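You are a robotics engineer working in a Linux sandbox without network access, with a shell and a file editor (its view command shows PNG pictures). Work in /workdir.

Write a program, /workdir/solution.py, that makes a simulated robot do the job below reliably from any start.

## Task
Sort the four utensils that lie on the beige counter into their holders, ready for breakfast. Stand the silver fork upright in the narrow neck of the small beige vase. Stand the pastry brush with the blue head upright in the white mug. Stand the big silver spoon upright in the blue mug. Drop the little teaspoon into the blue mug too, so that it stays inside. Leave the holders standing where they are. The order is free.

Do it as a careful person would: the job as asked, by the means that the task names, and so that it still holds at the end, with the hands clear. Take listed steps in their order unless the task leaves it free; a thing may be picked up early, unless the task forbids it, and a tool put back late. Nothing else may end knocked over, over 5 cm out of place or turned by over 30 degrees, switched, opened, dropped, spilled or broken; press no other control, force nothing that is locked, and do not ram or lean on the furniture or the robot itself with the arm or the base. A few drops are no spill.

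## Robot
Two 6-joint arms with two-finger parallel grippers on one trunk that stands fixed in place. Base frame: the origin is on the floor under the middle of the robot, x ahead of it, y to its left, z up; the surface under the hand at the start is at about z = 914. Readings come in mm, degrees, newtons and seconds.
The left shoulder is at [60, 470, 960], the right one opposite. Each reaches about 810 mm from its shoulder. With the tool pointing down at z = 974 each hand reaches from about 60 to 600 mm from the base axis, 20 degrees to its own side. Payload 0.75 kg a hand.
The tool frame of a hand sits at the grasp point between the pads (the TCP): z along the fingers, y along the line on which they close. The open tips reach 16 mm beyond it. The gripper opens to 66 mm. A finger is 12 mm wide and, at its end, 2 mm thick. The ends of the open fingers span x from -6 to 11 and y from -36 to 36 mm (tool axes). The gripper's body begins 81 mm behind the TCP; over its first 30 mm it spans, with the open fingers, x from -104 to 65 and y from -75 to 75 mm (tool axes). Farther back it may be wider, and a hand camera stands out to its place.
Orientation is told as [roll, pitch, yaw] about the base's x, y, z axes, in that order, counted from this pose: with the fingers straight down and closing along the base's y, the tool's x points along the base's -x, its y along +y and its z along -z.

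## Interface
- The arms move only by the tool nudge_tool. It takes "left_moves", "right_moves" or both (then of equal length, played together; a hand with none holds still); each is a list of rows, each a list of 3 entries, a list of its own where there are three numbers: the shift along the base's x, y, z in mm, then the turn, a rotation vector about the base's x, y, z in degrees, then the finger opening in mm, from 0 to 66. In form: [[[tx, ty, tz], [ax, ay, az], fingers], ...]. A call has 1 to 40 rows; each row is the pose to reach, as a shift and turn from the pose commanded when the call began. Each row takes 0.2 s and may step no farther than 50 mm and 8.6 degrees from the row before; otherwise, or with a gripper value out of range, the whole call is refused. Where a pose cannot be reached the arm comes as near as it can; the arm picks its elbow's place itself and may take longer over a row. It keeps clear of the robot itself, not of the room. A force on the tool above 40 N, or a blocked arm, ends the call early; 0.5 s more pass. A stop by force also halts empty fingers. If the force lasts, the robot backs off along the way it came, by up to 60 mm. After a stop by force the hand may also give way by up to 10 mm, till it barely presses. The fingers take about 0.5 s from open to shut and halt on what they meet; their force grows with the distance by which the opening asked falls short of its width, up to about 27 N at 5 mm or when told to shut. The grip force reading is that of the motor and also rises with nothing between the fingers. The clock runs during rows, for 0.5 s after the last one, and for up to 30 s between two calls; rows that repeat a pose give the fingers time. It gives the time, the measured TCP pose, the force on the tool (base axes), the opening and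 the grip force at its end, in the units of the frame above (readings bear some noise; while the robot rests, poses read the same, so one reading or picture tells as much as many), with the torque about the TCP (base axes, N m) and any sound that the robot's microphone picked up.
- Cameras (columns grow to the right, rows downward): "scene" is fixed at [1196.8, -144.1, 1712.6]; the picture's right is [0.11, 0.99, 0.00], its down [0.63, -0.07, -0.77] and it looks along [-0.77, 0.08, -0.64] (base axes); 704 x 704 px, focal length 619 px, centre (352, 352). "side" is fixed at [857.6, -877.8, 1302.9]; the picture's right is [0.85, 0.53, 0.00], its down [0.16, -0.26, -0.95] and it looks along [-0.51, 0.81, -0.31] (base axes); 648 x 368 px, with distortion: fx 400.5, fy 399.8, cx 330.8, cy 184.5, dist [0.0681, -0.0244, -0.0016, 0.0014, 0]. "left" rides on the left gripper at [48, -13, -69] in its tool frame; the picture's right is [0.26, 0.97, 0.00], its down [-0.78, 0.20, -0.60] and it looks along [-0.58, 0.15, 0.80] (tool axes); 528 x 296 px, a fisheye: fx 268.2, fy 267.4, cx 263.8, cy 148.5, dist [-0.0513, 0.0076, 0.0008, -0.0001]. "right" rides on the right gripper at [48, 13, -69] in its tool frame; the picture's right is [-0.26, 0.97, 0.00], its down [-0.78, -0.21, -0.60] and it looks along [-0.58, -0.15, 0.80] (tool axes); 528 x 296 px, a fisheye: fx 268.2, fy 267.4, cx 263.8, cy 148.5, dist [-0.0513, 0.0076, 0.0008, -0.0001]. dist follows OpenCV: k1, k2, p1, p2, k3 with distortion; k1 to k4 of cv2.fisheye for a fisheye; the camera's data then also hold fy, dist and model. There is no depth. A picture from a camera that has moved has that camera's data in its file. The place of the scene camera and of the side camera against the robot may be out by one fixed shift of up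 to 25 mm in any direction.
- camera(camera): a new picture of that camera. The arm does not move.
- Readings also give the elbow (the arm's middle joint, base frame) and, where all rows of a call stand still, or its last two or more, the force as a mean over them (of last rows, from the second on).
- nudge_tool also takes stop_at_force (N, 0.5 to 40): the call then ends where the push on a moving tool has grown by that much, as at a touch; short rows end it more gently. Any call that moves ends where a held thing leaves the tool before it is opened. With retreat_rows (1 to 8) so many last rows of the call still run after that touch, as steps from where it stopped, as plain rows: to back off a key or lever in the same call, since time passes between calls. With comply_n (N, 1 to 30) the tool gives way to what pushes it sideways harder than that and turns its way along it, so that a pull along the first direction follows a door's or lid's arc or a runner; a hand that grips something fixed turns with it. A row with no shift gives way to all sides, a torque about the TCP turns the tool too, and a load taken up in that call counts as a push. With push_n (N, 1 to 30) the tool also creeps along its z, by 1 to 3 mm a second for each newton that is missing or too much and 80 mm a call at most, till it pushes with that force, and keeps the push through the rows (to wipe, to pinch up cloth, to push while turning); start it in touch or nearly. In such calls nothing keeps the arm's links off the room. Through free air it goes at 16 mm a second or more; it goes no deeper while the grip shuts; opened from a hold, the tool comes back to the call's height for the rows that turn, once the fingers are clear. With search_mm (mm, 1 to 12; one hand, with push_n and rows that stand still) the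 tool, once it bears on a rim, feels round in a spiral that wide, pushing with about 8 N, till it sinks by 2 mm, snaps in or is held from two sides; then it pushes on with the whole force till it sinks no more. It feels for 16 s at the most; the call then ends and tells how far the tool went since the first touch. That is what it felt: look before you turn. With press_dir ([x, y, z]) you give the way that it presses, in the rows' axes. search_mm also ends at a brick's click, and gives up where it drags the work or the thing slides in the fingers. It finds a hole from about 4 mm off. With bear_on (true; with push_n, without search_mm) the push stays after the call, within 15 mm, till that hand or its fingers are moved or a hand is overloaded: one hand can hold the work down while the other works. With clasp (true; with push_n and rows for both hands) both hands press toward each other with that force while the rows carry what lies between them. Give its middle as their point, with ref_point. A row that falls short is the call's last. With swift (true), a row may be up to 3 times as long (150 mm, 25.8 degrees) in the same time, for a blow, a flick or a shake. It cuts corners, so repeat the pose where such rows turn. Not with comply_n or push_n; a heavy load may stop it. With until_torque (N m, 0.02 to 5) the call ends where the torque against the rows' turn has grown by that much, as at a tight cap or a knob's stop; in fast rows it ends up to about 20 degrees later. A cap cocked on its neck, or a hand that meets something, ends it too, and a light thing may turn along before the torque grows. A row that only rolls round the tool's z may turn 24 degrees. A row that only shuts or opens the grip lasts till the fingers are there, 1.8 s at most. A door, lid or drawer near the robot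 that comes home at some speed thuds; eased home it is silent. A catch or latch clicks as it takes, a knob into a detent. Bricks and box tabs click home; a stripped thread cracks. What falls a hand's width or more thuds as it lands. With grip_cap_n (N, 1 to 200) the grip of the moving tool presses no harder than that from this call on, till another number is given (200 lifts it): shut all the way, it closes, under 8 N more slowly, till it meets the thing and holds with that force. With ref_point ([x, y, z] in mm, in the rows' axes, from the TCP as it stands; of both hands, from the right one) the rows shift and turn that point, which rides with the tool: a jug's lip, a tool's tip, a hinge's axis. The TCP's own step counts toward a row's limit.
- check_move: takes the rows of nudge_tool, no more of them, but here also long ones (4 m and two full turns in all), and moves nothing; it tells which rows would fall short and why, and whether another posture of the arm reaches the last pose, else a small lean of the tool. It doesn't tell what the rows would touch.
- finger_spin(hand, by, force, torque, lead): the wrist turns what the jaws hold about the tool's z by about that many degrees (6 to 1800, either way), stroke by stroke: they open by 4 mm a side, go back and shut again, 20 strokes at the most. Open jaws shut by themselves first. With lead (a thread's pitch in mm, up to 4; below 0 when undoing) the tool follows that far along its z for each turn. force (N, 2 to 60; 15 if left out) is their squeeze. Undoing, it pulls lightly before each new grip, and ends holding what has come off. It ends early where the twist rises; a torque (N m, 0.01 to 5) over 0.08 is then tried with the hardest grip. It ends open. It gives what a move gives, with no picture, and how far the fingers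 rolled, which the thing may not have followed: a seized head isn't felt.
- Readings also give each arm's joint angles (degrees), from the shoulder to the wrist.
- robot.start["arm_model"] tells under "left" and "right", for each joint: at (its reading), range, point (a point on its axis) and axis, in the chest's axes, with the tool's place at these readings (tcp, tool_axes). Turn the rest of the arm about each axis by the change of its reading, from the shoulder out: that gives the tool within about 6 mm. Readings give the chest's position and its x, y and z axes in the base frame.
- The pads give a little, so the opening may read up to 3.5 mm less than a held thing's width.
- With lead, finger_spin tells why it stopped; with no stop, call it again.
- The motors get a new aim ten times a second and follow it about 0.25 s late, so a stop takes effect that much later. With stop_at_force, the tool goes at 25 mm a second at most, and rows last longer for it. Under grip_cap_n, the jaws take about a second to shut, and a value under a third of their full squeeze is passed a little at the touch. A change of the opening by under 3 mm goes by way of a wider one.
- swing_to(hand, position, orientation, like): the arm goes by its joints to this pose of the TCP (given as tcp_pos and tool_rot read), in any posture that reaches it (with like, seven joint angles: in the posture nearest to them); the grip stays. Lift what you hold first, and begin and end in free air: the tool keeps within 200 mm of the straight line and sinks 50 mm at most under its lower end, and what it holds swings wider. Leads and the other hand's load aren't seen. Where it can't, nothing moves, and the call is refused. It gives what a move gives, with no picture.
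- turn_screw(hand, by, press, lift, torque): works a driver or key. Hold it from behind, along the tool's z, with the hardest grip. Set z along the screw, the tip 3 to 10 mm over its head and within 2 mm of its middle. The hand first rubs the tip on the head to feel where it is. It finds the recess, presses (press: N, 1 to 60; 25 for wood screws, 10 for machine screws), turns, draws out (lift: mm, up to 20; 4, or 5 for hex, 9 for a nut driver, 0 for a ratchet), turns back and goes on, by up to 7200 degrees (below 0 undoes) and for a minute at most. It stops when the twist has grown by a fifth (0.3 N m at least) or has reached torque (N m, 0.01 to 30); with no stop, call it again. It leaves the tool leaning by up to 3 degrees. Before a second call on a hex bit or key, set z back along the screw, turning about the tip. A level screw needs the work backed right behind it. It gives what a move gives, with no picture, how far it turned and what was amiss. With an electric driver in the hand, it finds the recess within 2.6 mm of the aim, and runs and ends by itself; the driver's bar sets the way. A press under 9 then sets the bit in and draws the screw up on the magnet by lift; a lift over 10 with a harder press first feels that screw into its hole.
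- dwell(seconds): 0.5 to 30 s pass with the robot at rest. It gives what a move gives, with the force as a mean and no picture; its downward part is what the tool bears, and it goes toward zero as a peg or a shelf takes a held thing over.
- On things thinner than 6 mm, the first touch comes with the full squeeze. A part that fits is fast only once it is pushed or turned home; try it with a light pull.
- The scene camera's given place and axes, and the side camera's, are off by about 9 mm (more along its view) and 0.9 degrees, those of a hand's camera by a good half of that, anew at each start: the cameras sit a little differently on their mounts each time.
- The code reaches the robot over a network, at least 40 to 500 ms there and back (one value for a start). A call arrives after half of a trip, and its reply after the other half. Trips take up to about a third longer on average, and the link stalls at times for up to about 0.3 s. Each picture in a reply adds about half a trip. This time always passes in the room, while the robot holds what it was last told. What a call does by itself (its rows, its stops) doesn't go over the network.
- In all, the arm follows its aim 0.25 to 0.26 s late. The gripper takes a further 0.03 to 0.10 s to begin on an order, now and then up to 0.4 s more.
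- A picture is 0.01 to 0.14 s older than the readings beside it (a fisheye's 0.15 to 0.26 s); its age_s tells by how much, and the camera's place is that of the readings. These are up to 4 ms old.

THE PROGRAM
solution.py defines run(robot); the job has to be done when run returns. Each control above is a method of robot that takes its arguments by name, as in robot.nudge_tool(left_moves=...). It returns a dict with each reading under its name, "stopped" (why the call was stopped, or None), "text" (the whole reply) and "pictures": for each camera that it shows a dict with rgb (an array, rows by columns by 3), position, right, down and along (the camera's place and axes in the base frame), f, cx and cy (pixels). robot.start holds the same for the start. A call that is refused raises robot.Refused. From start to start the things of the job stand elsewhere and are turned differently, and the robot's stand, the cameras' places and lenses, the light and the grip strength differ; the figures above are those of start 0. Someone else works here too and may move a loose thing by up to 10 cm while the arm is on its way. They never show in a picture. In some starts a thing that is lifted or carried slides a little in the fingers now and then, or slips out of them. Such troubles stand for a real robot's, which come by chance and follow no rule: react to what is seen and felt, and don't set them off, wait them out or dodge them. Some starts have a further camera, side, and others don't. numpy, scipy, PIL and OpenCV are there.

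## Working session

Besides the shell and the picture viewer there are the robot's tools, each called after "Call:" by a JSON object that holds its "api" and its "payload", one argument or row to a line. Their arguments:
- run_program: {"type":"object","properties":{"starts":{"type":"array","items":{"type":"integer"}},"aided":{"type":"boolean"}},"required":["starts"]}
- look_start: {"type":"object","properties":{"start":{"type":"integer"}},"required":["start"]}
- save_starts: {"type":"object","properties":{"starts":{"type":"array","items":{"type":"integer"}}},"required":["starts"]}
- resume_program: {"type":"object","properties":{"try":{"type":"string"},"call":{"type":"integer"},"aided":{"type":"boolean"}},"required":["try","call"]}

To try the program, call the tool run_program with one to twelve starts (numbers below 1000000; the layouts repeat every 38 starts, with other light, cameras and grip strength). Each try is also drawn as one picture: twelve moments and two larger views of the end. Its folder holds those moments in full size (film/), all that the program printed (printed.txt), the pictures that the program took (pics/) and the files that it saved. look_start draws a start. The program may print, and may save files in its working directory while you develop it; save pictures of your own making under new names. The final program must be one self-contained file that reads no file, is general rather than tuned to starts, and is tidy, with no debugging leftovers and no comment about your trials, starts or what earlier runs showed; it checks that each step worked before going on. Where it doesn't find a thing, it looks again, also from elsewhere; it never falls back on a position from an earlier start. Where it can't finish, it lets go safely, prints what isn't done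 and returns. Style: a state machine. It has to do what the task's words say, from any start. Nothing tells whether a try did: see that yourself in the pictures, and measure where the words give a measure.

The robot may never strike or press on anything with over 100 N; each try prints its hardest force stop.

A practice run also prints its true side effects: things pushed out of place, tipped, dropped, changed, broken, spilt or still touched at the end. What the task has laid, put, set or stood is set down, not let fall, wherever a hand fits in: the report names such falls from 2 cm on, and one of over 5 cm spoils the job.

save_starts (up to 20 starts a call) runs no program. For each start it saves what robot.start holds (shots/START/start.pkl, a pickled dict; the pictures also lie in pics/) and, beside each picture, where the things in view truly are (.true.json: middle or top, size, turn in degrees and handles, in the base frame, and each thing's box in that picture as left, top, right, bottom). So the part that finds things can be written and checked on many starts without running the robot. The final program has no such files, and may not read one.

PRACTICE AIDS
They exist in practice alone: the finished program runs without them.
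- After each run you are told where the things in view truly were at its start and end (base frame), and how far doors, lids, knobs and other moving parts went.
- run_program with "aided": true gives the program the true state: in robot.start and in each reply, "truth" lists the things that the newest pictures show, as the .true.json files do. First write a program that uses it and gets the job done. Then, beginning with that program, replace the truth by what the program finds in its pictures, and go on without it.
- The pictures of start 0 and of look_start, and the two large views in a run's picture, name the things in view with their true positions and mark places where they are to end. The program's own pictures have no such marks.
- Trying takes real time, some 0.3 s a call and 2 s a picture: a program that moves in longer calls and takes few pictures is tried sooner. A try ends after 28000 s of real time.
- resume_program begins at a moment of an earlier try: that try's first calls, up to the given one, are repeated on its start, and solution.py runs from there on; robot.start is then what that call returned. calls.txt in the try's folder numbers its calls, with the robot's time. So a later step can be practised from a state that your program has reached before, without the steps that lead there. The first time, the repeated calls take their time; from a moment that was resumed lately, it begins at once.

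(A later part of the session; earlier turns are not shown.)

```bash
cd /workdir && cat src/a_geom.py src/b_calib.py src/c_shapes.py
```

```text
import itertools
from collections import Counter
from dataclasses import dataclass, field, replace

import cv2
import numpy as np
from scipy.optimize import least_squares
from scipy.sparse.csgraph import dijkstra
from scipy.spatial.distance import cdist
from scipy.spatial.transform import Rotation

# Lengths are in mm and angles in degrees, in the robot's base frame.
COUNTER = 914.0
UP = np.array([0.0, 0.0, 1.0])
HANDS = ("left", "right")
OTHER = {"left": "right", "right": "left"}
SIDE = {"left": 1.0, "right": -1.0}


# ------------------------------------------------------------------ geometry

def sind(a):
    return np.sin(np.radians(a))


def cosd(a):
    return np.cos(np.radians(a))


def norm(v):
    return np.linalg.norm(v, axis=-1)


def unit(v):
    v = np.asarray(v, float)
    return v / (norm(v)[..., None] + 1e-12)


def wrap(a):
    return (a + 180.0) % 360.0 - 180.0


def heading(a):
    """Level unit vector(s) at the angle a from the base's x."""
    a = np.asarray(a, float)
    return np.stack([cosd(a), sind(a), np.zeros_like(a)], -1)


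def bearing(v):
    return np.degrees(np.arctan2(v[..., 1], v[..., 0]))


def about(axis, a):
    """Rotation matrix (or a stack of them) about the axis 0, 1 or 2."""
    a = np.asarray(a, float)
    i, j = (axis + 1) % 3, (axis + 2) % 3
    m = np.zeros(a.shape + (3, 3))
    m[..., axis, axis] = 1.0
    m[..., i, i] = m[..., j, j] = cosd(a)
    m[..., j, i] = sind(a)
    m[..., i, j] = -sind(a)
    return m


def choices(*options):
    """All combinations, one row for each kind of option."""
    return np.array(list(itertools.product(*options)), float).T


def turn(vector):
    return Rotation.from_rotvec(vector, degrees=True).as_matrix()


def turn_vector(matrix):
    return Rotation.from_matrix(matrix).as_rotvec(degrees=True)


def frame(z, x_hint):
    """Axes (as columns) with the given z, and x as near to the hint as can be."""
    z = unit(z)
    y = unit(np.cross(z, x_hint))
    return np.stack([np.cross(y, z), y, np.broadcast_to(z, y.shape)], -1)


class Pose:
    """A place p and axes R, or stacks of them."""

    def __init__(self, p, R):
        self.p, self.R = np.asarray(p, float), np.asarray(R, float)

    def __matmul__(self, other):
        return Pose(self.p + (self.R @ other.p[..., None])[..., 0], self.R @ other.R)

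    def __getitem__(self, index):
        return Pose(self.p[index], self.R[index])

    def inverse(self):
        back = np.swapaxes(self.R, -1, -2)
        return Pose(-(back @ self.p[..., None])[..., 0], back)

    def apply(self, points):
        return np.asarray(points, float) @ np.swapaxes(self.R, -1, -2) + self.p[..., None, :]

    def point(self, local):
        return self.p + self.R @ np.asarray(local, float)

    def shifted(self, shift):
        return Pose(self.p + shift, self.R)

    def adjusted(self, change):
        """Shifted by change[:3] and turned about its own place by change[3:]."""
        return Pose(self.p + change[:3], turn(change[3:]) @ self.R)


# ---------------------------------------------------------------- kinematics

TOOL_DOWN = np.diag([-1.0, 1.0, -1.0])
TOOL_IN_LINK = np.array([[0.0, 0.0, 1.0], [0.0, 1.0, 0.0], [-1.0, 0.0, 0.0]])
UPPER_ARM = np.array([60.0, 0.0, 300.0])
FOREARM = 300.0
WRIST_TO_TCP = 200.0
SHOULDER = {hand: np.array([60.0, 470.0 * SIDE[hand], 960.0]) for hand in HANDS}


def arm_joints(hand, q):
    """Elbow, wrist and the forearm's axes for joint angles q (waist first)."""
    waist = about(2, q[..., 0])
    elbow = SHOULDER[hand] + waist @ about(1, q[..., 1]) @ UPPER_ARM
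    forearm = waist @ about(1, q[..., 1] + q[..., 2] - 90.0)
    return elbow, elbow + FOREARM * forearm[..., 0], forearm


def forward(hand, q):
    _, wrist, forearm = arm_joints(hand, q)
    R = forearm @ about(0, q[..., 3]) @ about(1, q[..., 4]) @ about(0, q[..., 5]) @ TOOL_IN_LINK
    return Pose(wrist + WRIST_TO_TCP * R[..., 2], R)


def inverse(hand, pose):
    """Joint angles with the wrist bent the positive way; out of reach, the arm is straight."""
    w = pose.p - WRIST_TO_TCP * pose.R[..., 2] - SHOULDER[hand]
    upper, span = norm(UPPER_ARM), norm(w)
    crank = np.degrees(np.arctan2(UPPER_ARM[0], UPPER_ARM[2]))

    def corner(a, b, opposite):
        return np.degrees(np.arccos(np.clip((a * a + b * b - opposite ** 2) / (2 * a * b), -1, 1)))

    waist = bearing(w)
    shoulder = np.degrees(np.arctan2(norm(w[..., :2]), w[..., 2])) - corner(upper, span, FOREARM) - crank
    elbow = 180.0 - corner(upper, FOREARM, span) + crank
    forearm = about(2, waist) @ about(1, shoulder + elbow - 90.0)
    W = np.swapaxes(forearm, -1, -2) @ pose.R @ TOOL_IN_LINK.T
    wrist = np.degrees([np.arctan2(W[..., 1, 0], -W[..., 2, 0]),
                        np.arccos(np.clip(W[..., 0, 0], -1, 1)),
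                        np.arctan2(W[..., 0, 1], W[..., 0, 2])])
    return np.stack([waist, shoulder, elbow, *wrist], -1)


def read_pose(reply, hand):
    R = Rotation.from_euler("xyz", reply[f"{hand}_tool_rot"], degrees=True).as_matrix()
    return Pose(reply[f"{hand}_tcp_pos"], R @ TOOL_DOWN)


# ------------------------------------------------------------------- cameras

class View:
    """One picture with the lens and the pose of its camera."""

    def __init__(self, name, picture):
        self.name = name
        self.rgb = np.ascontiguousarray(picture["rgb"])
        axes = np.column_stack([picture["right"], picture["down"], picture["along"]])
        self.stated = Pose(picture["position"], Rotation.from_matrix(axes).as_matrix())
        self.pose = self.stated
        self.focal = np.array([picture["f"], picture.get("fy", picture["f"])], float)
        self.centre = np.array([picture["cx"], picture["cy"]], float) - 0.5
        self.fisheye = picture["dist"] if picture.get("model") == "fisheye" else None
        self.joints = None
        self.robot = np.zeros((0, 4))
        self.cache = {}

    def stretch(self, angle):
        return np.polyval([*self.fisheye[::-1], 1.0], angle * angle)

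    def project(self, points, pose=None):
        pose = pose or self.pose
        v = (np.asarray(points, float) - pose.p) @ pose.R
        if self.fisheye is None:
            flat = v[..., :2] / np.maximum(v[..., 2:], 1e-3)
        else:
            radius = np.hypot(v[..., 0], v[..., 1]) + 1e-9
            angle = np.arctan2(radius, v[..., 2])
            flat = v[..., :2] * (angle * self.stretch(np.minimum(angle, 1.5)) / radius)[..., None]
        return flat * self.focal + self.centre

    def rays(self, pixels):
        """Unit rays in the camera's own axes."""
        flat = (np.asarray(pixels, float) - self.centre) / self.focal
        if self.fisheye is None:
            return unit(np.concatenate([flat, np.ones_like(flat[..., :1])], -1))
        angle = radius = norm(flat)[..., None] + 1e-9
        for _ in range(8):
            angle = radius / self.stretch(angle)
        return np.concatenate([flat * np.sin(angle) / radius, np.cos(angle)], -1)

    def pixel_size(self, points):
        return norm(points - self.pose.p) / self.focal[0]


def hit_level(pose, rays, height=COUNTER):
    d = rays @ pose.R.T
    return pose.p + d * ((height - pose.p[2]) / np.minimum(d[..., 2:], -1e-3))


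def sample(image, pixels, how=cv2.INTER_LINEAR):
    """Image values at pixel places of any shape; zero outside the picture."""
    flat = np.clip(pixels.reshape(-1, 2), -1e4, 1e4).astype(np.float32)
    count = len(flat)
    flat = np.resize(flat, (-(-count // 512), 512, 2))
    values = cv2.remap(image, flat, None, how)
    return values.reshape((-1,) + image.shape[2:])[:count].reshape(pixels.shape[:-1] + image.shape[2:])


def blur(image, sigma):
    return cv2.GaussianBlur(image, (0, 0), sigma)


def grow(mask, radius):
    disc = cv2.getStructuringElement(cv2.MORPH_ELLIPSE, (2 * radius + 1,) * 2)
    return cv2.dilate(mask.astype(np.uint8), disc) > 0


class Chart:
    """A level grid over the counter, on which pictures are laid out as if seen from above."""

    def __init__(self, step, low=(220.0, -780.0), high=(940.0, 780.0)):
        self.step, self.low = step, np.array(low, float)
        axes = [np.arange(a, b, step) for a, b in zip(low, high)]
        self.xy = np.stack(np.meshgrid(*axes, indexing="ij"), -1)
        self.shape = self.xy.shape[:2]

    def points(self, height=COUNTER):
        return np.concatenate([self.xy, np.full(self.shape + (1,), height)], -1)

    def at(self, image, xy):
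        return sample(image, ((xy[..., :2] - self.low) / self.step)[..., ::-1])


# --------------------------------------------------------------- calibration

SPECKLE_CHART = Chart(1.25)
PATCH = 20
SCENE_DOUBT = [20.0, 20.0, 20.0, 1.0, 1.0, 1.0]
JOINT_DOUBT = [1.5, 0.5, 0.5, 4.0, 3.0, 4.0]
MOUNT_DOUBT = [5.0, 5.0, 5.0, 0.5, 0.5, 0.5]


def speckle(view, pose):
    """The counter's fine grain as the view shows it from above, and where it shows it."""
    rgb = view.rgb.astype(np.float32)
    light = rgb.mean(2)
    plain = (light > 0.55 * np.percentile(light, 80)) & (rgb.min(2) < 250) & (rgb[..., 2] > 0.45 * rgb[..., 0])
    plain = ~grow(~np.pad(plain, 1), 2)[1:-1, 1:-1]
    points = SPECKLE_CHART.points()
    pixels = view.project(points, pose)
    smear = norm(points - pose.p) ** 2 / abs(pose.p[2] - COUNTER) / view.focal[0]
    mask = (sample(plain.astype(np.uint8), pixels, cv2.INTER_NEAREST) * (smear < 3.5)).astype(np.float32)
    grey = sample(np.log(rgb + 8) @ np.float32([0.2, 0.35, 0.45]), pixels, cv2.INTER_CUBIC)

    def smooth(image, sigma):
        return blur(image * mask, sigma) / (blur(mask, sigma) + 1e-4)

    grain = smooth(grey, 0.9) - smooth(grey, 3.0)
    grain /= np.sqrt(smooth(grain * grain, 8.0)) + 1e-3
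    return np.clip(grain, -2.5, 2.5) * mask, mask


def match_patches(seen, reference, reach):
    """Where patches of one grain map lie in another: two arrays of counter places."""
    (grain, mask), (known, known_mask) = seen, reference
    cover = cv2.blur(mask * known_mask, (2 * PATCH, 2 * PATCH))
    pairs = []
    for i, j in itertools.product(*(range(PATCH, n - PATCH, 24) for n in grain.shape)):
        if cover[i, j] < 0.6:
            continue
        top, left = max(0, i - PATCH - reach), max(0, j - PATCH - reach)
        fit = cv2.matchTemplate(known[top:i + PATCH + reach, left:j + PATCH + reach],
                                grain[i - PATCH:i + PATCH, j - PATCH:j + PATCH], cv2.TM_CCORR)
        a, b = np.unravel_index(fit.argmax(), fit.shape)
        if 0 < a < fit.shape[0] - 1 and 0 < b < fit.shape[1] - 1 and fit[a, b] > 0.2 * 4 * PATCH ** 2:
            di, dj = ((lo - hi) / (2 * (lo - 2 * mid + hi) - 1e-6)
                      for lo, mid, hi in (fit[a - 1:a + 2, b], fit[a, b - 1:b + 2]))
            pairs.append([[i, j], [top + PATCH + a + di, left + PATCH + b + dj]])
    pairs = SPECKLE_CHART.low + SPECKLE_CHART.step * np.reshape(pairs, (-1, 2, 2))
    return pairs[:, 0], pairs[:, 1]


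def on_counter(xy):
    return np.concatenate([xy, np.full(xy.shape[:-1] + (1,), COUNTER)], -1)


class Calibration:
    """Errors of the joints, of the hand cameras' mounts and of the scene camera's pose.

    They are fitted so that the counter's grain lies at the same places in all pictures.
    """

    def __init__(self, start):
        self.doubt = np.array(SCENE_DOUBT + 2 * (JOINT_DOUBT + MOUNT_DOUBT))
        self.errors = np.zeros(len(self.doubt))
        self.mount = {hand: read_pose(start, hand).inverse() @ View(hand, start["pictures"][hand]).stated
                      for hand in HANDS}
        self.scene = self.reference = self.reference_pose = None
        self.ties = []

    def arm_errors(self, hand, errors=None):
        """The joints' offsets and the mount's error."""
        return (self.errors if errors is None else errors)[6:].reshape(2, 2, 6)[HANDS.index(hand)]

    def offsets(self, hand):
        return self.arm_errors(hand)[0]

    def camera_on_tool(self, hand, errors=None):
        return self.mount[hand].adjusted(self.arm_errors(hand, errors)[1])

    def camera_pose(self, view, errors=None):
        errors = self.errors if errors is None else errors
        if view.name not in HANDS:
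            return view.stated.adjusted(errors[:6])
        q = view.joints + self.arm_errors(view.name, errors)[0]
        return forward(view.name, q) @ self.camera_on_tool(view.name, errors)

    def set_reference(self, scene):
        self.scene, self.reference_pose = scene, self.camera_pose(scene)
        self.reference = speckle(scene, self.reference_pose)

    def register(self, view, reaches):
        """Pairs of rays, of a hand's view and of the scene camera, that meet on the counter."""
        guess = pose = self.camera_pose(view)
        for reach in reaches:
            here, there = match_patches(speckle(view, pose), self.reference, reach)
            if len(here) < 6:
                return None
            _, agree = cv2.estimateAffine2D(here.astype(np.float32), there.astype(np.float32),
                                            ransacReprojThreshold=3.0, maxIters=5000)
            agree = agree.ravel() > 0
            rays, there = unit(on_counter(here[agree]) - pose.p) @ pose.R, on_counter(there[agree])

            def misfit(change):
                miss = hit_level(guess.adjusted(change), rays) - there
                return np.r_[miss[:, :2].ravel(), change / [30, 30, 30, 5, 5, 5]]

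            begin = np.r_[pose.p - guess.p, turn_vector(pose.R @ guess.R.T)]
            pose = guess.adjusted(least_squares(misfit, begin, loss="soft_l1").x)
        good = norm(hit_level(pose, rays) - there) < 1.5
        if good.sum() < 12:
            return None
        return rays[good], unit(there[good] - self.reference_pose.p) @ self.reference_pose.R

    def learn(self, view):
        """Take a hand camera's picture into the fit; False if it shows too little counter."""
        pairs = self.register(view, (48, 10, 4))
        if pairs is None:
            return False
        keep = np.linspace(0, len(pairs[0]) - 1, min(len(pairs[0]), 30)).astype(int)
        self.ties.append((view, pairs[0][keep], pairs[1][keep]))

        def misfit(errors):
            scene = self.camera_pose(self.scene, errors)
            miss = np.concatenate([(hit_level(self.camera_pose(seen, errors), rays) - hit_level(scene, scene_rays))[:, :2]
                                   for seen, rays, scene_rays in self.ties]).ravel() / 1.5
            return np.r_[miss / (1 + (miss / 2) ** 2) ** 0.25, errors / self.doubt]

        self.errors = least_squares(misfit, self.errors, method="lm", x_scale=self.doubt, max_nfev=300).x
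        self.set_reference(self.scene)
        return True


# -------------------------------------------------------------------- shapes

def ring(radius, height=0.0, count=24):
    return radius * heading(np.linspace(0, 360, count + 1)) + height * UP


def pieces(line, step):
    """Cuts a line of points into even pieces: their two ends, as an array (2, n, 3)."""
    run = np.r_[0, np.cumsum(norm(np.diff(line, axis=0)))]
    cuts = np.linspace(0, run[-1], max(2, round(run[-1] / step) + 1))
    points = np.stack([np.interp(cuts, run, line[:, k]) for k in range(3)], -1)
    return np.stack([points[:-1], points[1:]])


class Holder:
    """A round thing that stands on the counter.

    Its rim has the radii `lips`, its profile lists (height, radius), and posts (radius, height) enclose it.
    Inside, it has a floor of some thickness and is at its narrowest `bore` in radius.
    """

    def __init__(self, height, lips, profile, posts, floor=0.0, bore=0.0):
        self.height, self.lips, self.posts, self.floor, self.bore = height, lips, posts, floor, bore
        self.profile = np.array(profile, float)
        self.radius = self.profile[:, 1].max()
        self.rim = np.concatenate([pieces(ring(radius, self.height, 48), 7.0) for radius in lips], 1)
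        self.body = np.concatenate([ring(radius, height) for height, radius in profile])

    def outline(self, view, place):
        """Pieces of the rim and of the body's silhouette, about the foot's middle."""
        hull = cv2.convexHull(view.project(place + self.body).astype(np.float32), returnPoints=False).ravel()
        sides = pieces(self.body[np.r_[hull, hull[0]]], 7.0)
        return np.concatenate([self.rim, sides[:, sides[..., 2].max(0) < self.profile[-1, 0] - 1]], 1)


class Utensil:
    """A flat thing with its foot (the end that goes in first) at the origin, its length along x and its face toward z.

    Its sections list (distance from the foot, half width, height of the middle when it lies face up).
    It is held at the distance `neck`. Its stances in the holder list (lean, roll, cost), see `leaning`.
    """

    def __init__(self, sections, thickness, neck, holder, stances):
        self.sections, self.thickness = np.array(sections, float), thickness
        self.neck, self.holder, self.stances = neck, holder, stances
        self.length = self.sections[-1, 0]
        s, width, height = self.sections.T
        edge = np.c_[s, width, height]
        self.edge = pieces(np.concatenate([edge, edge[::-1] * [1, -1, 1], edge[:1]]), 6.0)
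        stations = np.linspace(5, self.length - 8, 14)
        self.balls = np.c_[self.spine(stations), np.clip(self.half_width(stations), 5, 16)]

    def spine(self, s):
        s = np.asarray(s, float)
        return np.stack([s, np.zeros_like(s), np.interp(s, self.sections[:, 0], self.sections[:, 2])], -1)

    def half_width(self, s):
        return np.interp(s, self.sections[:, 0], self.sections[:, 1])

    def outline(self, view, pose):
        """Pieces of the silhouette, in the utensil's own axes."""
        sight = (pose.point(self.spine(self.length / 2)) - view.pose.p) @ pose.R
        lift = -np.sign(self.edge[..., 1:2].sum(0) * sight[1] * sight[2]) * self.thickness / 2
        return self.edge + lift * UP


SPOON = np.array([(0, 2.5, 1.5), (5, 5.5, 1.5), (25, 5, 1.8), (60, 4.2, 7), (100, 2.4, 15.5), (121, 2.5, 18),
                  (128, 4.7, 15.5), (134, 12, 14.5), (143, 17, 13.5), (157, 19.3, 13.5), (172, 16.5, 14),
                  (183, 11, 14.5), (189, 3.3, 14.5)])
FORK = np.array([(0, 3, 1.5), (5, 5.3, 1.5), (25, 5.3, 1.8), (60, 4, 6), (95, 2.4, 11.5), (112, 2.7, 12.5),
                 (123, 5.5, 11), (134, 10.5, 7.5), (147, 12.5, 3), (161, 12.5, 3), (178, 12, 10), (195, 11, 21)])
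BRUSH = np.array([(0, 3, 4), (3, 7, 4), (9, 8.2, 4), (60, 7.3, 4.5), (90, 7.7, 4.5), (120, 9.5, 4.5), (147, 13, 5),
                  (147.1, 17, 5.5), (206, 17.5, 5.5)])
TEASPOON = 0.74 * ([189, 0, 0] + SPOON[::-1] * [-1, 1, 1])
UTENSILS = {
    "fork": Utensil(FORK, 2.5, 111.0, "vase", [(3, 180, 0)]),
    "brush": Utensil(BRUSH, 8.0, 118.0, "white mug", [(9, 0, 0), (9, 180, 0)]),
    "spoon": Utensil(SPOON, 2.5, 115.0, "blue mug", [(5, 180, 0)]),
    "teaspoon": Utensil(TEASPOON, 2.0, 103.0, "blue mug", [(13, roll, 0) for roll in (0, 90, 180, 270)]),
}
MUG = Holder(95.0, (34.5, 38.0), [(0, 34), (5, 37.5), (95, 38)], [(39, 95)], 6.0, 34.0)
HANDLE = np.array([(46, 0, 80, 9), (62, 0, 75, 9), (70, 0, 58, 9), (66, 0, 40, 9), (50, 0, 24, 9)], float)
HOLDERS = {
    "timer": Holder(50.0, (30.0,), [(0, 27), (5, 30), (50, 30)], [(32, 63)]),
    "blue mug": MUG,
    "white mug": MUG,
    "vase": Holder(91.0, (17.0, 19.0), [(0, 20), (8, 26.5), (17, 30), (27, 31.3), (42, 28), (58, 22), (70, 16)],
                   [(31, 55), (20, 91)], 4.5, 14.5),
}


def leaning(name, place, stance, gap=0.0):
    """Poses of a utensil that stands on its holder's floor and leans on the rim, or nearly.

    A stance is (azimuth of the lean, lean, roll); at a roll of 0 the utensil's face is toward the rim.
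    """
    shape = UTENSILS[name]
    holder, (azimuth, lean, roll) = HOLDERS[shape.holder], stance[:3]
    depth, foot = holder.height - holder.floor, shape.spine(0.0)
    line = cosd(lean)[..., None] * UP + sind(lean)[..., None] * heading(azimuth)
    R = frame(line, heading(azimuth)) @ about(2, roll) @ frame(shape.spine(depth) - foot, UP).T
    aside = np.minimum(holder.bore - shape.thickness / 2 - gap - depth * np.tan(np.radians(lean)),
                       holder.bore - shape.half_width(shape.length / 10))
    return Pose(place + holder.floor * UP + aside[..., None] * heading(azimuth) - R @ foot, R)


# The robot as balls (x, y, z, radius) in the tool's axes; a finger's y counts from its pad.
FINGER = np.array([(0, 1, 12, 4)] + [(side * x, y, z, radius) for side in (-1, 1) for x, y, z, radius in
                                     [(4, 3, 2, 5), (8, 6, -12, 7), (12, 9, -30, 10), (17, 12, -55, 14)]], float)
PALM = np.array([(x, y, -93, 16) for x in (-9, 9) for y in range(-62, 63, 31)]
                + [(55, 0, -85, 21), (36, 0, -97, 14), (-100, 0, -118, 28), (-78, 0, -130, 28), (-45, 0, -125, 24),
                   (0, 0, -128, 38), (0, 0, -165, 42), (0, 0, -200, 42)], float)
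LINK_STEPS = np.linspace(0.0, 0.85, 6)[:, None]


def hand_balls(opening):
    finger = FINGER + [0, opening / 2, 0, 0]
    return np.concatenate([finger, finger * [1, -1, 1, 1], PALM])


def placed(pose, balls):
    centres = pose.apply(balls[:, :3])
    return np.concatenate([centres, np.broadcast_to(balls[:, 3:], centres.shape[:-1] + (1,))], -1)


def arm_balls(hand, q):
    elbow, wrist, _ = arm_joints(hand, q)
    elbow, wrist = elbow[..., None, :], wrist[..., None, :]
    centres = np.concatenate([elbow + LINK_STEPS * (wrist - elbow), elbow + LINK_STEPS[1:] * (SHOULDER[hand] - elbow)], -2)
    return np.concatenate([centres, np.full(centres.shape[:-1] + (1,), 38.0)], -1)


def robot_balls(hand, q, balls_on_tool):
    return np.concatenate([placed(forward(hand, q), balls_on_tool), arm_balls(hand, q)], -2)
```

```bash
cd /workdir && cat src/d_sight.py
```

```text
# --------------------------------------------------------------------- sight

LIGHT_AND_TINT = np.float32([[0.33, -1.0], [0.34, 0.0], [0.33, 1.0]])
CHANCE = 0.15
STEPS = np.array(list(itertools.product(np.linspace(-1, 1, 5), repeat=3)))


def edge_field(rgb, sigma, mask=None):
    """Doubled direction of the picture's edges; about 1 long on a clear edge of any contrast."""
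    layers = blur(np.log(rgb.astype(np.float32) + 25) @ LIGHT_AND_TINT, sigma)
    slope = cv2.Scharr(layers, -1, 1, 0) + 1j * cv2.Scharr(layers, -1, 0, 1)
    doubled, power = (slope ** 2).sum(2), (abs(slope) ** 2).sum(2)
    grain = np.median(power if mask is None else power[mask])
    doubled = doubled / (blur(power, 2.5 * sigma) + 6 * grain + 1e-6)
    return np.dstack([doubled.real, doubled.imag]).astype(np.float32)


def own_fingers(view):
    light = view.rgb.max(2)
    dark = (light < 0.45 * np.percentile(light, 90)) & (view.rgb[..., 2] < 1.35 * view.rgb[..., 0] + 8.0)
    dark = grow(~grow(~dark, 4), 4)
    _, parts = cv2.connectedComponents(dark.astype(np.uint8))
    return grow(np.isin(parts, parts[-1]) & dark, 4)


def cover(view, solids):
    """How far each pixel sees before the robot or one of the convex solids is in the way."""
    if "cover" not in view.cache:
        depth = np.full(view.rgb.shape[:2], 1e4, np.float32)
        far = norm(view.robot[:, :3] - view.pose.p)
        for k in np.argsort(-far):
            if (view.robot[k, :3] - view.pose.p) @ view.pose.R[:, 2] > 0.3 * far[k]:
                radius = (view.robot[k, 3] + 3) / far[k] * view.focal[0] + 2
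                cv2.circle(depth, view.project(view.robot[k, :3]).astype(int).tolist(), int(radius),
                           float(far[k] - view.robot[k, 3] / 2), -1)
        if view.name in HANDS:
            depth[own_fingers(view)] = 0
        depth[:3] = depth[-3:] = depth[:, :3] = depth[:, -3:] = 0
        view.cache["cover"] = depth
    depth = view.cache["cover"].copy()
    for solid in solids:
        if ((solid - view.pose.p) @ view.pose.R[:, 2]).min() > 0:
            patch = np.zeros(depth.shape, np.uint8)
            cv2.fillConvexPoly(patch, cv2.convexHull(view.project(solid).round().astype(np.int32)), 1)
            patch = grow(patch, 2)
            depth[patch] = np.minimum(depth[patch], norm(solid.mean(0) - view.pose.p))
    return depth


def is_blue(rgb):
    return rgb[..., 2] > 1.15 * rgb[..., 0] + 4.0


def is_red(rgb):
    return (rgb[..., 0] > 1.7 * rgb[..., 1]) & (rgb[..., 2] > 0.6 * rgb[..., 1])


@dataclass
class Sighting:
    pose: Pose
    quality: float
    seen: float


class Evidence:
    """What some views tell about a thing that is near the given pose.

    If the thing may be in a holder, `mouth` gives the middle and the radius of that holder's opening.
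    """

    def __init__(self, views, outline, pose, solids, mouth=None):
        self.parts, self.mouth = [], mouth
        for view in views:
            ends, depth = outline(view, pose), cover(view, solids)
            middles = pose.apply(ends.mean(0))
            far = norm(middles - view.pose.p)
            if (sample(depth, view.project(middles), cv2.INTER_NEAREST) > far).mean() > 0.1:
                self.parts.append((view, ends, depth, far))

    def through_mouth(self, view, points):
        """Whether the points are above the rim, or seen through the opening."""
        middle, radius = self.mouth
        depth, sight = middle[2] - points[..., 2:], view.pose.p - points
        crossing = points + sight * depth / np.maximum(sight[..., 2:], 1.0)
        return (depth[..., 0] < 0) | ((norm(crossing - middle) < radius) & (depth[..., 0] < 2 * radius))

    def measure(self, poses, slack):
        """For each pose: how well edges run along its outline, and how much of that is in sight."""
        agreement = seen = np.zeros(len(poses.p))
        for view, ends, depth, far in self.parts:
            pixel = far.mean() / view.focal[0]
            sigma = max(0.7, round(slack / pixel * 2) / 2)
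            if sigma not in view.cache:
                view.cache[sigma] = edge_field(view.rgb, sigma)
            first, last = view.project(poses.apply(ends[0])), view.project(poses.apply(ends[1]))
            u, v = np.moveaxis(unit(last - first), -1, 0)
            edges = sample(view.cache[sigma], (first + last) / 2)
            along = np.tanh(edges[..., 0] * (v * v - u * u) - edges[..., 1] * 2 * u * v)
            shown = (sample(depth, (first + last) / 2, cv2.INTER_NEAREST) > far) * 1.5 / (0.3 + pixel)
            if self.mouth:
                shown *= self.through_mouth(view, poses.apply(ends.mean(0)))
            agreement, seen = agreement + (along * shown).mean(1), seen + shown.mean(1)
        return agreement, seen

    def best(self, pose_of, trials, slack, count=1):
        agreement, seen = self.measure(pose_of(trials), slack)
        return trials[np.argsort(CHANCE * seen - agreement)[:count]]

    def climb(self, pose_of, start, spans):
        """Refines up to three parameters and tells what is then seen."""
        steps = np.unique(STEPS[:, :len(spans)], axis=0) * spans
        for scale, slack in ((1.0, 2.5), (0.5, 1.5), (0.25, 1.0), (0.1, 1.0)):
            start = self.best(pose_of, start + scale * steps, slack)[0]
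        agreement, seen = self.measure(pose_of(start[None]), 1.0)
        return Sighting(pose_of(start), agreement[0] / (seen[0] + 0.1), seen[0])

    def search(self, pose_of, trials, spans, expected):
        """Refines what is expected and the most promising of many trials; those must be clearly better to win."""
        found = [self.climb(pose_of, start, spans) for start in (expected, *self.best(pose_of, trials, 2.5, 4))]
        weights = np.array([(one.quality - CHANCE) * one.seen for one in found])
        return found[weights.argmax() if weights.max() > 1.25 * weights[0] + 0.08 else 0]

    def share(self, test, points):
        """The part of these points' sightings whose colour passes the test; a middling one if they are hidden."""
        passed, seen = 0.1, 0.3
        for view, _, depth, _ in self.parts:
            pixels = view.project(points(view))
            shown = sample(depth, pixels, cv2.INTER_NEAREST) > norm(points(view) - view.pose.p)
            passed, seen = passed + (shown & test(sample(view.rgb, pixels))).sum(), seen + shown.sum()
        return passed / seen


def from_above(views, chart, height, solids, feature):
    """A feature of all views, laid together on a level plane; steep and near views count most."""
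    points = chart.points(COUNTER + height)
    total, weights = np.zeros((2,) + chart.shape + (1,), np.float32)
    for view in views:
        pixels, far = view.project(points), norm(points - view.pose.p)
        shown = sample(cover(view, solids), pixels, cv2.INTER_NEAREST) > far
        if shown.sum() > 200:
            steep = (view.pose.p[2] - points[..., 2]) / far
            weight = (shown * steep ** 2 / (0.5 + far / view.focal[0]))[..., None].astype(np.float32)
            total, weights = total + weight * feature(view, pixels, shown), weights + weight
    return total / (weights + 0.03)


def level_edges(view, pixels, shown):
    return np.tanh(edge_field(sample(view.rgb, pixels), 0.8, shown))


def level_stains(view, pixels, shown):
    """How much darker or greyer than the counter around it each place is."""
    rgb = sample(blur(view.rgb, 0.8), pixels)
    usual = np.median(rgb[shown], axis=0).astype(np.uint8)
    around = cv2.medianBlur(np.where(shown[..., None], rgb, usual), 31)
    light, tint = np.moveaxis(np.log((rgb + 25.0) / (around + 25.0)) @ LIGHT_AND_TINT, -1, 0)
    return np.clip(np.maximum(-2.5 * light, 0) + np.maximum(3 * tint, -tint) - 0.15, 0, 1)[..., None].astype(np.float32)


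def rim_kernel(shape, step):
    size = int(max(shape.lips) / step) + 4
    x, y = np.mgrid[-size:size + 1, -size:size + 1] * step + 1e-6
    band = sum(np.exp(-((np.hypot(x, y) - radius) / 2.0) ** 2) for radius in shape.lips) / (x * x + y * y)
    return np.dstack([band * (y * y - x * x), band * 2 * x * y]).astype(np.float32)


def stain_kernel(shape, step, yaw):
    size = int(shape.length / 2 / step) + 7
    x, y = np.mgrid[-size:size + 1, -size:size + 1] * step
    s, aside = x * cosd(yaw) + y * sind(yaw) + shape.length / 2, abs(y * cosd(yaw) - x * sind(yaw))
    outside = np.maximum(aside - shape.half_width(s), abs(s - shape.length / 2) - shape.length / 2)
    weight = 1 / (5 + shape.half_width(s))
    inner, margin = np.clip(1 - outside / 3, 0, 1) * weight, ((outside > 6) & (outside < 18)) * weight
    return (inner / inner.sum() - margin / margin.sum())[..., None].astype(np.float32)


def likely_places(image, chart, kernels, count):
    """The (x, y, yaw) at which the kernels, given by their yaw, answer best."""
    yaws, places = np.array(list(kernels)), []
    scores = np.array([sum(cv2.filter2D(image[..., k], -1, kernel[..., k], borderType=cv2.BORDER_CONSTANT)
                           for k in range(kernel.shape[2])) for kernel in kernels.values()])
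    for _ in range(count):
        k, i, j = np.unravel_index(scores.argmax(), scores.shape)
        places.append(np.array([*chart.xy[i, j], yaws[k]]))
        offset = chart.points(0.0) - [*chart.xy[i, j], 0.0]
        apart = (norm(offset) > 25) & ((norm(offset) > 100) | (norm(np.cross(offset, heading(yaws[k]))) > 15) | (len(yaws) == 1))
        scores[abs(wrap(yaws - yaws[k])) < 45] *= apart
    return places


def counter_edge(scene):
    """The x at which the counter begins."""
    chart = Chart(3.0, (150.0, -500.0), (700.0, 500.0))
    rgb = sample(scene.rgb, scene.project(chart.points())).astype(np.float32)
    usual = np.median(rgb[-60:][rgb[-60:].max(2) > 0], axis=0)
    pale = (rgb > 0.62 * usual).all(2).mean(1)
    return chart.xy[3 + np.argmax(pale[6:] - pale[:-6]), 0, 0]


def upright_at(xy):
    return Pose(on_counter(xy), np.broadcast_to(np.eye(3), xy.shape[:-1] + (3, 3)))


def fit_holder(name, views, xy, solids):
    shape = HOLDERS[name]
    evidence = Evidence(views, lambda view, pose: shape.outline(view, pose.p), upright_at(xy), solids)
    found = evidence.climb(upright_at, xy, [6.0, 6.0])
    place = found.pose.p

    def wall(view):
        facing = heading(bearing(view.pose.p - place) + np.linspace(-50, 50, 5))
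        return place + np.concatenate([shape.radius * facing + height * UP for height in (25, 45, 65)])

    if name == "timer":
        found.quality *= min(1.0, 2 * evidence.share(is_red, lambda view: place + ring(20, 58, 8)))
    else:
        blue = min(1.0, 3 * evidence.share(is_blue, wall))
        found.quality *= blue if name == "blue mug" else 1 - blue
    return found


def find_holder(name, views, chart, solids):
    shape = HOLDERS[name]
    edges = from_above(views, chart, shape.height, solids, level_edges)
    places = likely_places(edges, chart, {0: rim_kernel(shape, chart.step)}, 4)
    return max((fit_holder(name, views, place[:2], solids) for place in places), key=lambda found: found.quality)


def find_handle(views, place, solids):
    """The direction in which a mug's handle points."""
    arcs = [HANDLE[:, :3] + [0, aside, 0] + out * unit(HANDLE[:, :3] - [40, 0, 52]) for aside, out in ((-6, 0), (6, 0), (0, -5), (0, 5))]
    ends = np.concatenate([pieces(arc, 8.0) for arc in arcs], 1)
    yaws = np.arange(0.0, 360.0, 4.0)
    whole = np.concatenate([ends @ about(2, yaw).T for yaw in (0, 90, 180, 270)], 1)
    evidence = Evidence(views, lambda view, pose: whole, upright_at(place[:2]), solids)
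    evidence.parts = [(view, ends, depth, np.full(ends.shape[1], far.max())) for view, _, depth, far in evidence.parts]
    return evidence.best(lambda yaw: Pose(np.tile(place, (len(yaw), 1)), about(2, yaw)), yaws, 1.5)[0]


def lying_at(shape, face_down):
    """Poses of a utensil on the counter from (x, y, yaw) of its middle."""
    rest = Pose([-shape.length / 2, 0, 0], np.eye(3))
    if face_down:
        s, _, height = shape.sections.T
        slopes = np.linspace(-0.2, 0.2, 81)
        tops = (height - slopes[:, None] * (s - shape.length / 2)).max(1)
        slope = slopes[tops.argmin()]
        rest = Pose(rest.p + (tops.min() - slope * shape.length / 2 + shape.thickness / 2) * UP,
                    about(1, -np.degrees(np.arctan(slope))) @ about(0, 180.0))
    return lambda place: Pose(on_counter(place[..., :2]), about(2, place[..., 2])) @ rest


def place_of(name, lying):
    return np.r_[lying.point([UTENSILS[name].length / 2, 0, 0])[:2], bearing(lying.R[:, 0])]


def fit_lying(name, views, place, solids, face_down=False):
    shape = UTENSILS[name]
    lying, axes = lying_at(shape, face_down), about(2, place[2])
    evidence = Evidence(views, shape.outline, lying(place), solids)
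    found = evidence.climb(lambda change: lying(place + change @ axes.T), np.zeros(3), [12.0, 6.0, 4.0])
    head = found.pose.apply(shape.spine(shape.length * np.linspace(0.77, 0.95, 8)))
    blue = min(1.0, 2 * evidence.share(is_blue, lambda view: head))
    found.quality *= 0.5 + 0.5 * blue if name == "brush" else 1 - 0.3 * blue
    return found


def overlap(name, pose, other, other_pose):
    """Whether two utensils would lie along each other."""
    apart = cdist(pose.apply(UTENSILS[name].balls[:, :3]), other_pose.apply(UTENSILS[other].balls[:, :3]))
    return (apart.min(1) < 14).mean() > 0.35


def find_lying(names, views, chart, solids, known, sides):
    """The utensils' likeliest poses, apart from each other and from those known."""
    stains, options = from_above(views, chart, 8.0, solids, level_stains), []
    for name in names:
        kernels = {yaw: stain_kernel(UTENSILS[name], chart.step, yaw) for yaw in range(0, 360, 6)}
        found = [max((fit_lying(name, views, place, solids, side) for side in sides), key=lambda one: one.quality)
                 for place in likely_places(stains, chart, kernels, 8)]
        options.append([(name, one) for one in found if not any(overlap(name, one.pose, *other) for other in known.items())]
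                       + [(name, Sighting(Pose(len(options) * 1e3 * UP, np.eye(3)), 0.0, 0.0))])
    clashes = {(id(a), id(b)) for first, second in itertools.combinations(options, 2)
               for a, b in itertools.product(first, second) if overlap(a[0], a[1].pose, b[0], b[1].pose)}
    return dict(max(itertools.product(*options), key=lambda chosen: sum(one.quality for _, one in chosen)
                    - sum((id(a), id(b)) in clashes for a, b in itertools.combinations(chosen, 2))))


def mouth_of(name, place):
    holder = HOLDERS[UTENSILS[name].holder]
    return place + holder.height * UP, holder.lips[0] - 2


def fit_held(name, views, tool, held, place, solids):
    """The utensil's pose in the tool's axes, where it may have slid and swung between the pads."""
    along = unit(held.R[:, 0] * [1, 0, 1])
    across = np.cross(along, [0.0, 1.0, 0.0])

    def in_plane(change):
        swing = Pose(np.zeros_like(change), about(1, change[..., 2]))
        return tool @ swing @ Pose(held.p + change[..., :1] * along + change[..., 1:2] * across, held.R)

    evidence = Evidence(views, UTENSILS[name].outline, tool @ held, solids, mouth_of(name, place))
    trials = choices(np.arange(-36, 37, 6), np.arange(-9, 10, 3), np.arange(-36, 37, 2)).T
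    held = tool.inverse() @ evidence.search(in_plane, trials, [6.0, 3.0, 2.0], np.zeros(3)).pose

    def askew(change):
        skew = Rotation.from_rotvec(change[..., 1:2] * across + change[..., 2:] * held.R[:, 0], degrees=True)
        return tool @ Pose(change[..., :1] * [0.0, 1.0, 0.0], skew.as_matrix()) @ held

    found = evidence.climb(askew, np.zeros(3), [2.0, 2.0, 10.0])
    return replace(found, pose=tool.inverse() @ found.pose)


def fit_standing(name, views, place, solids, stance):
    """The pose of a utensil that stands in its holder, where it was left in the given stance."""
    shape, holder = UTENSILS[name], HOLDERS[UTENSILS[name].holder]
    evidence = Evidence(views, shape.outline, leaning(name, place, stance), solids, mouth_of(name, place))
    most = np.degrees(np.arctan(2.4 * holder.bore / holder.height)) + 2
    trials = choices(np.arange(0, 360, 6), np.arange(2, most, 2), np.arange(0, 360, 45)).T
    return evidence.search(lambda trial: leaning(name, place, np.moveaxis(trial, -1, 0)), trials, [6.0, 2.0, 25.0], stance[:3])
```

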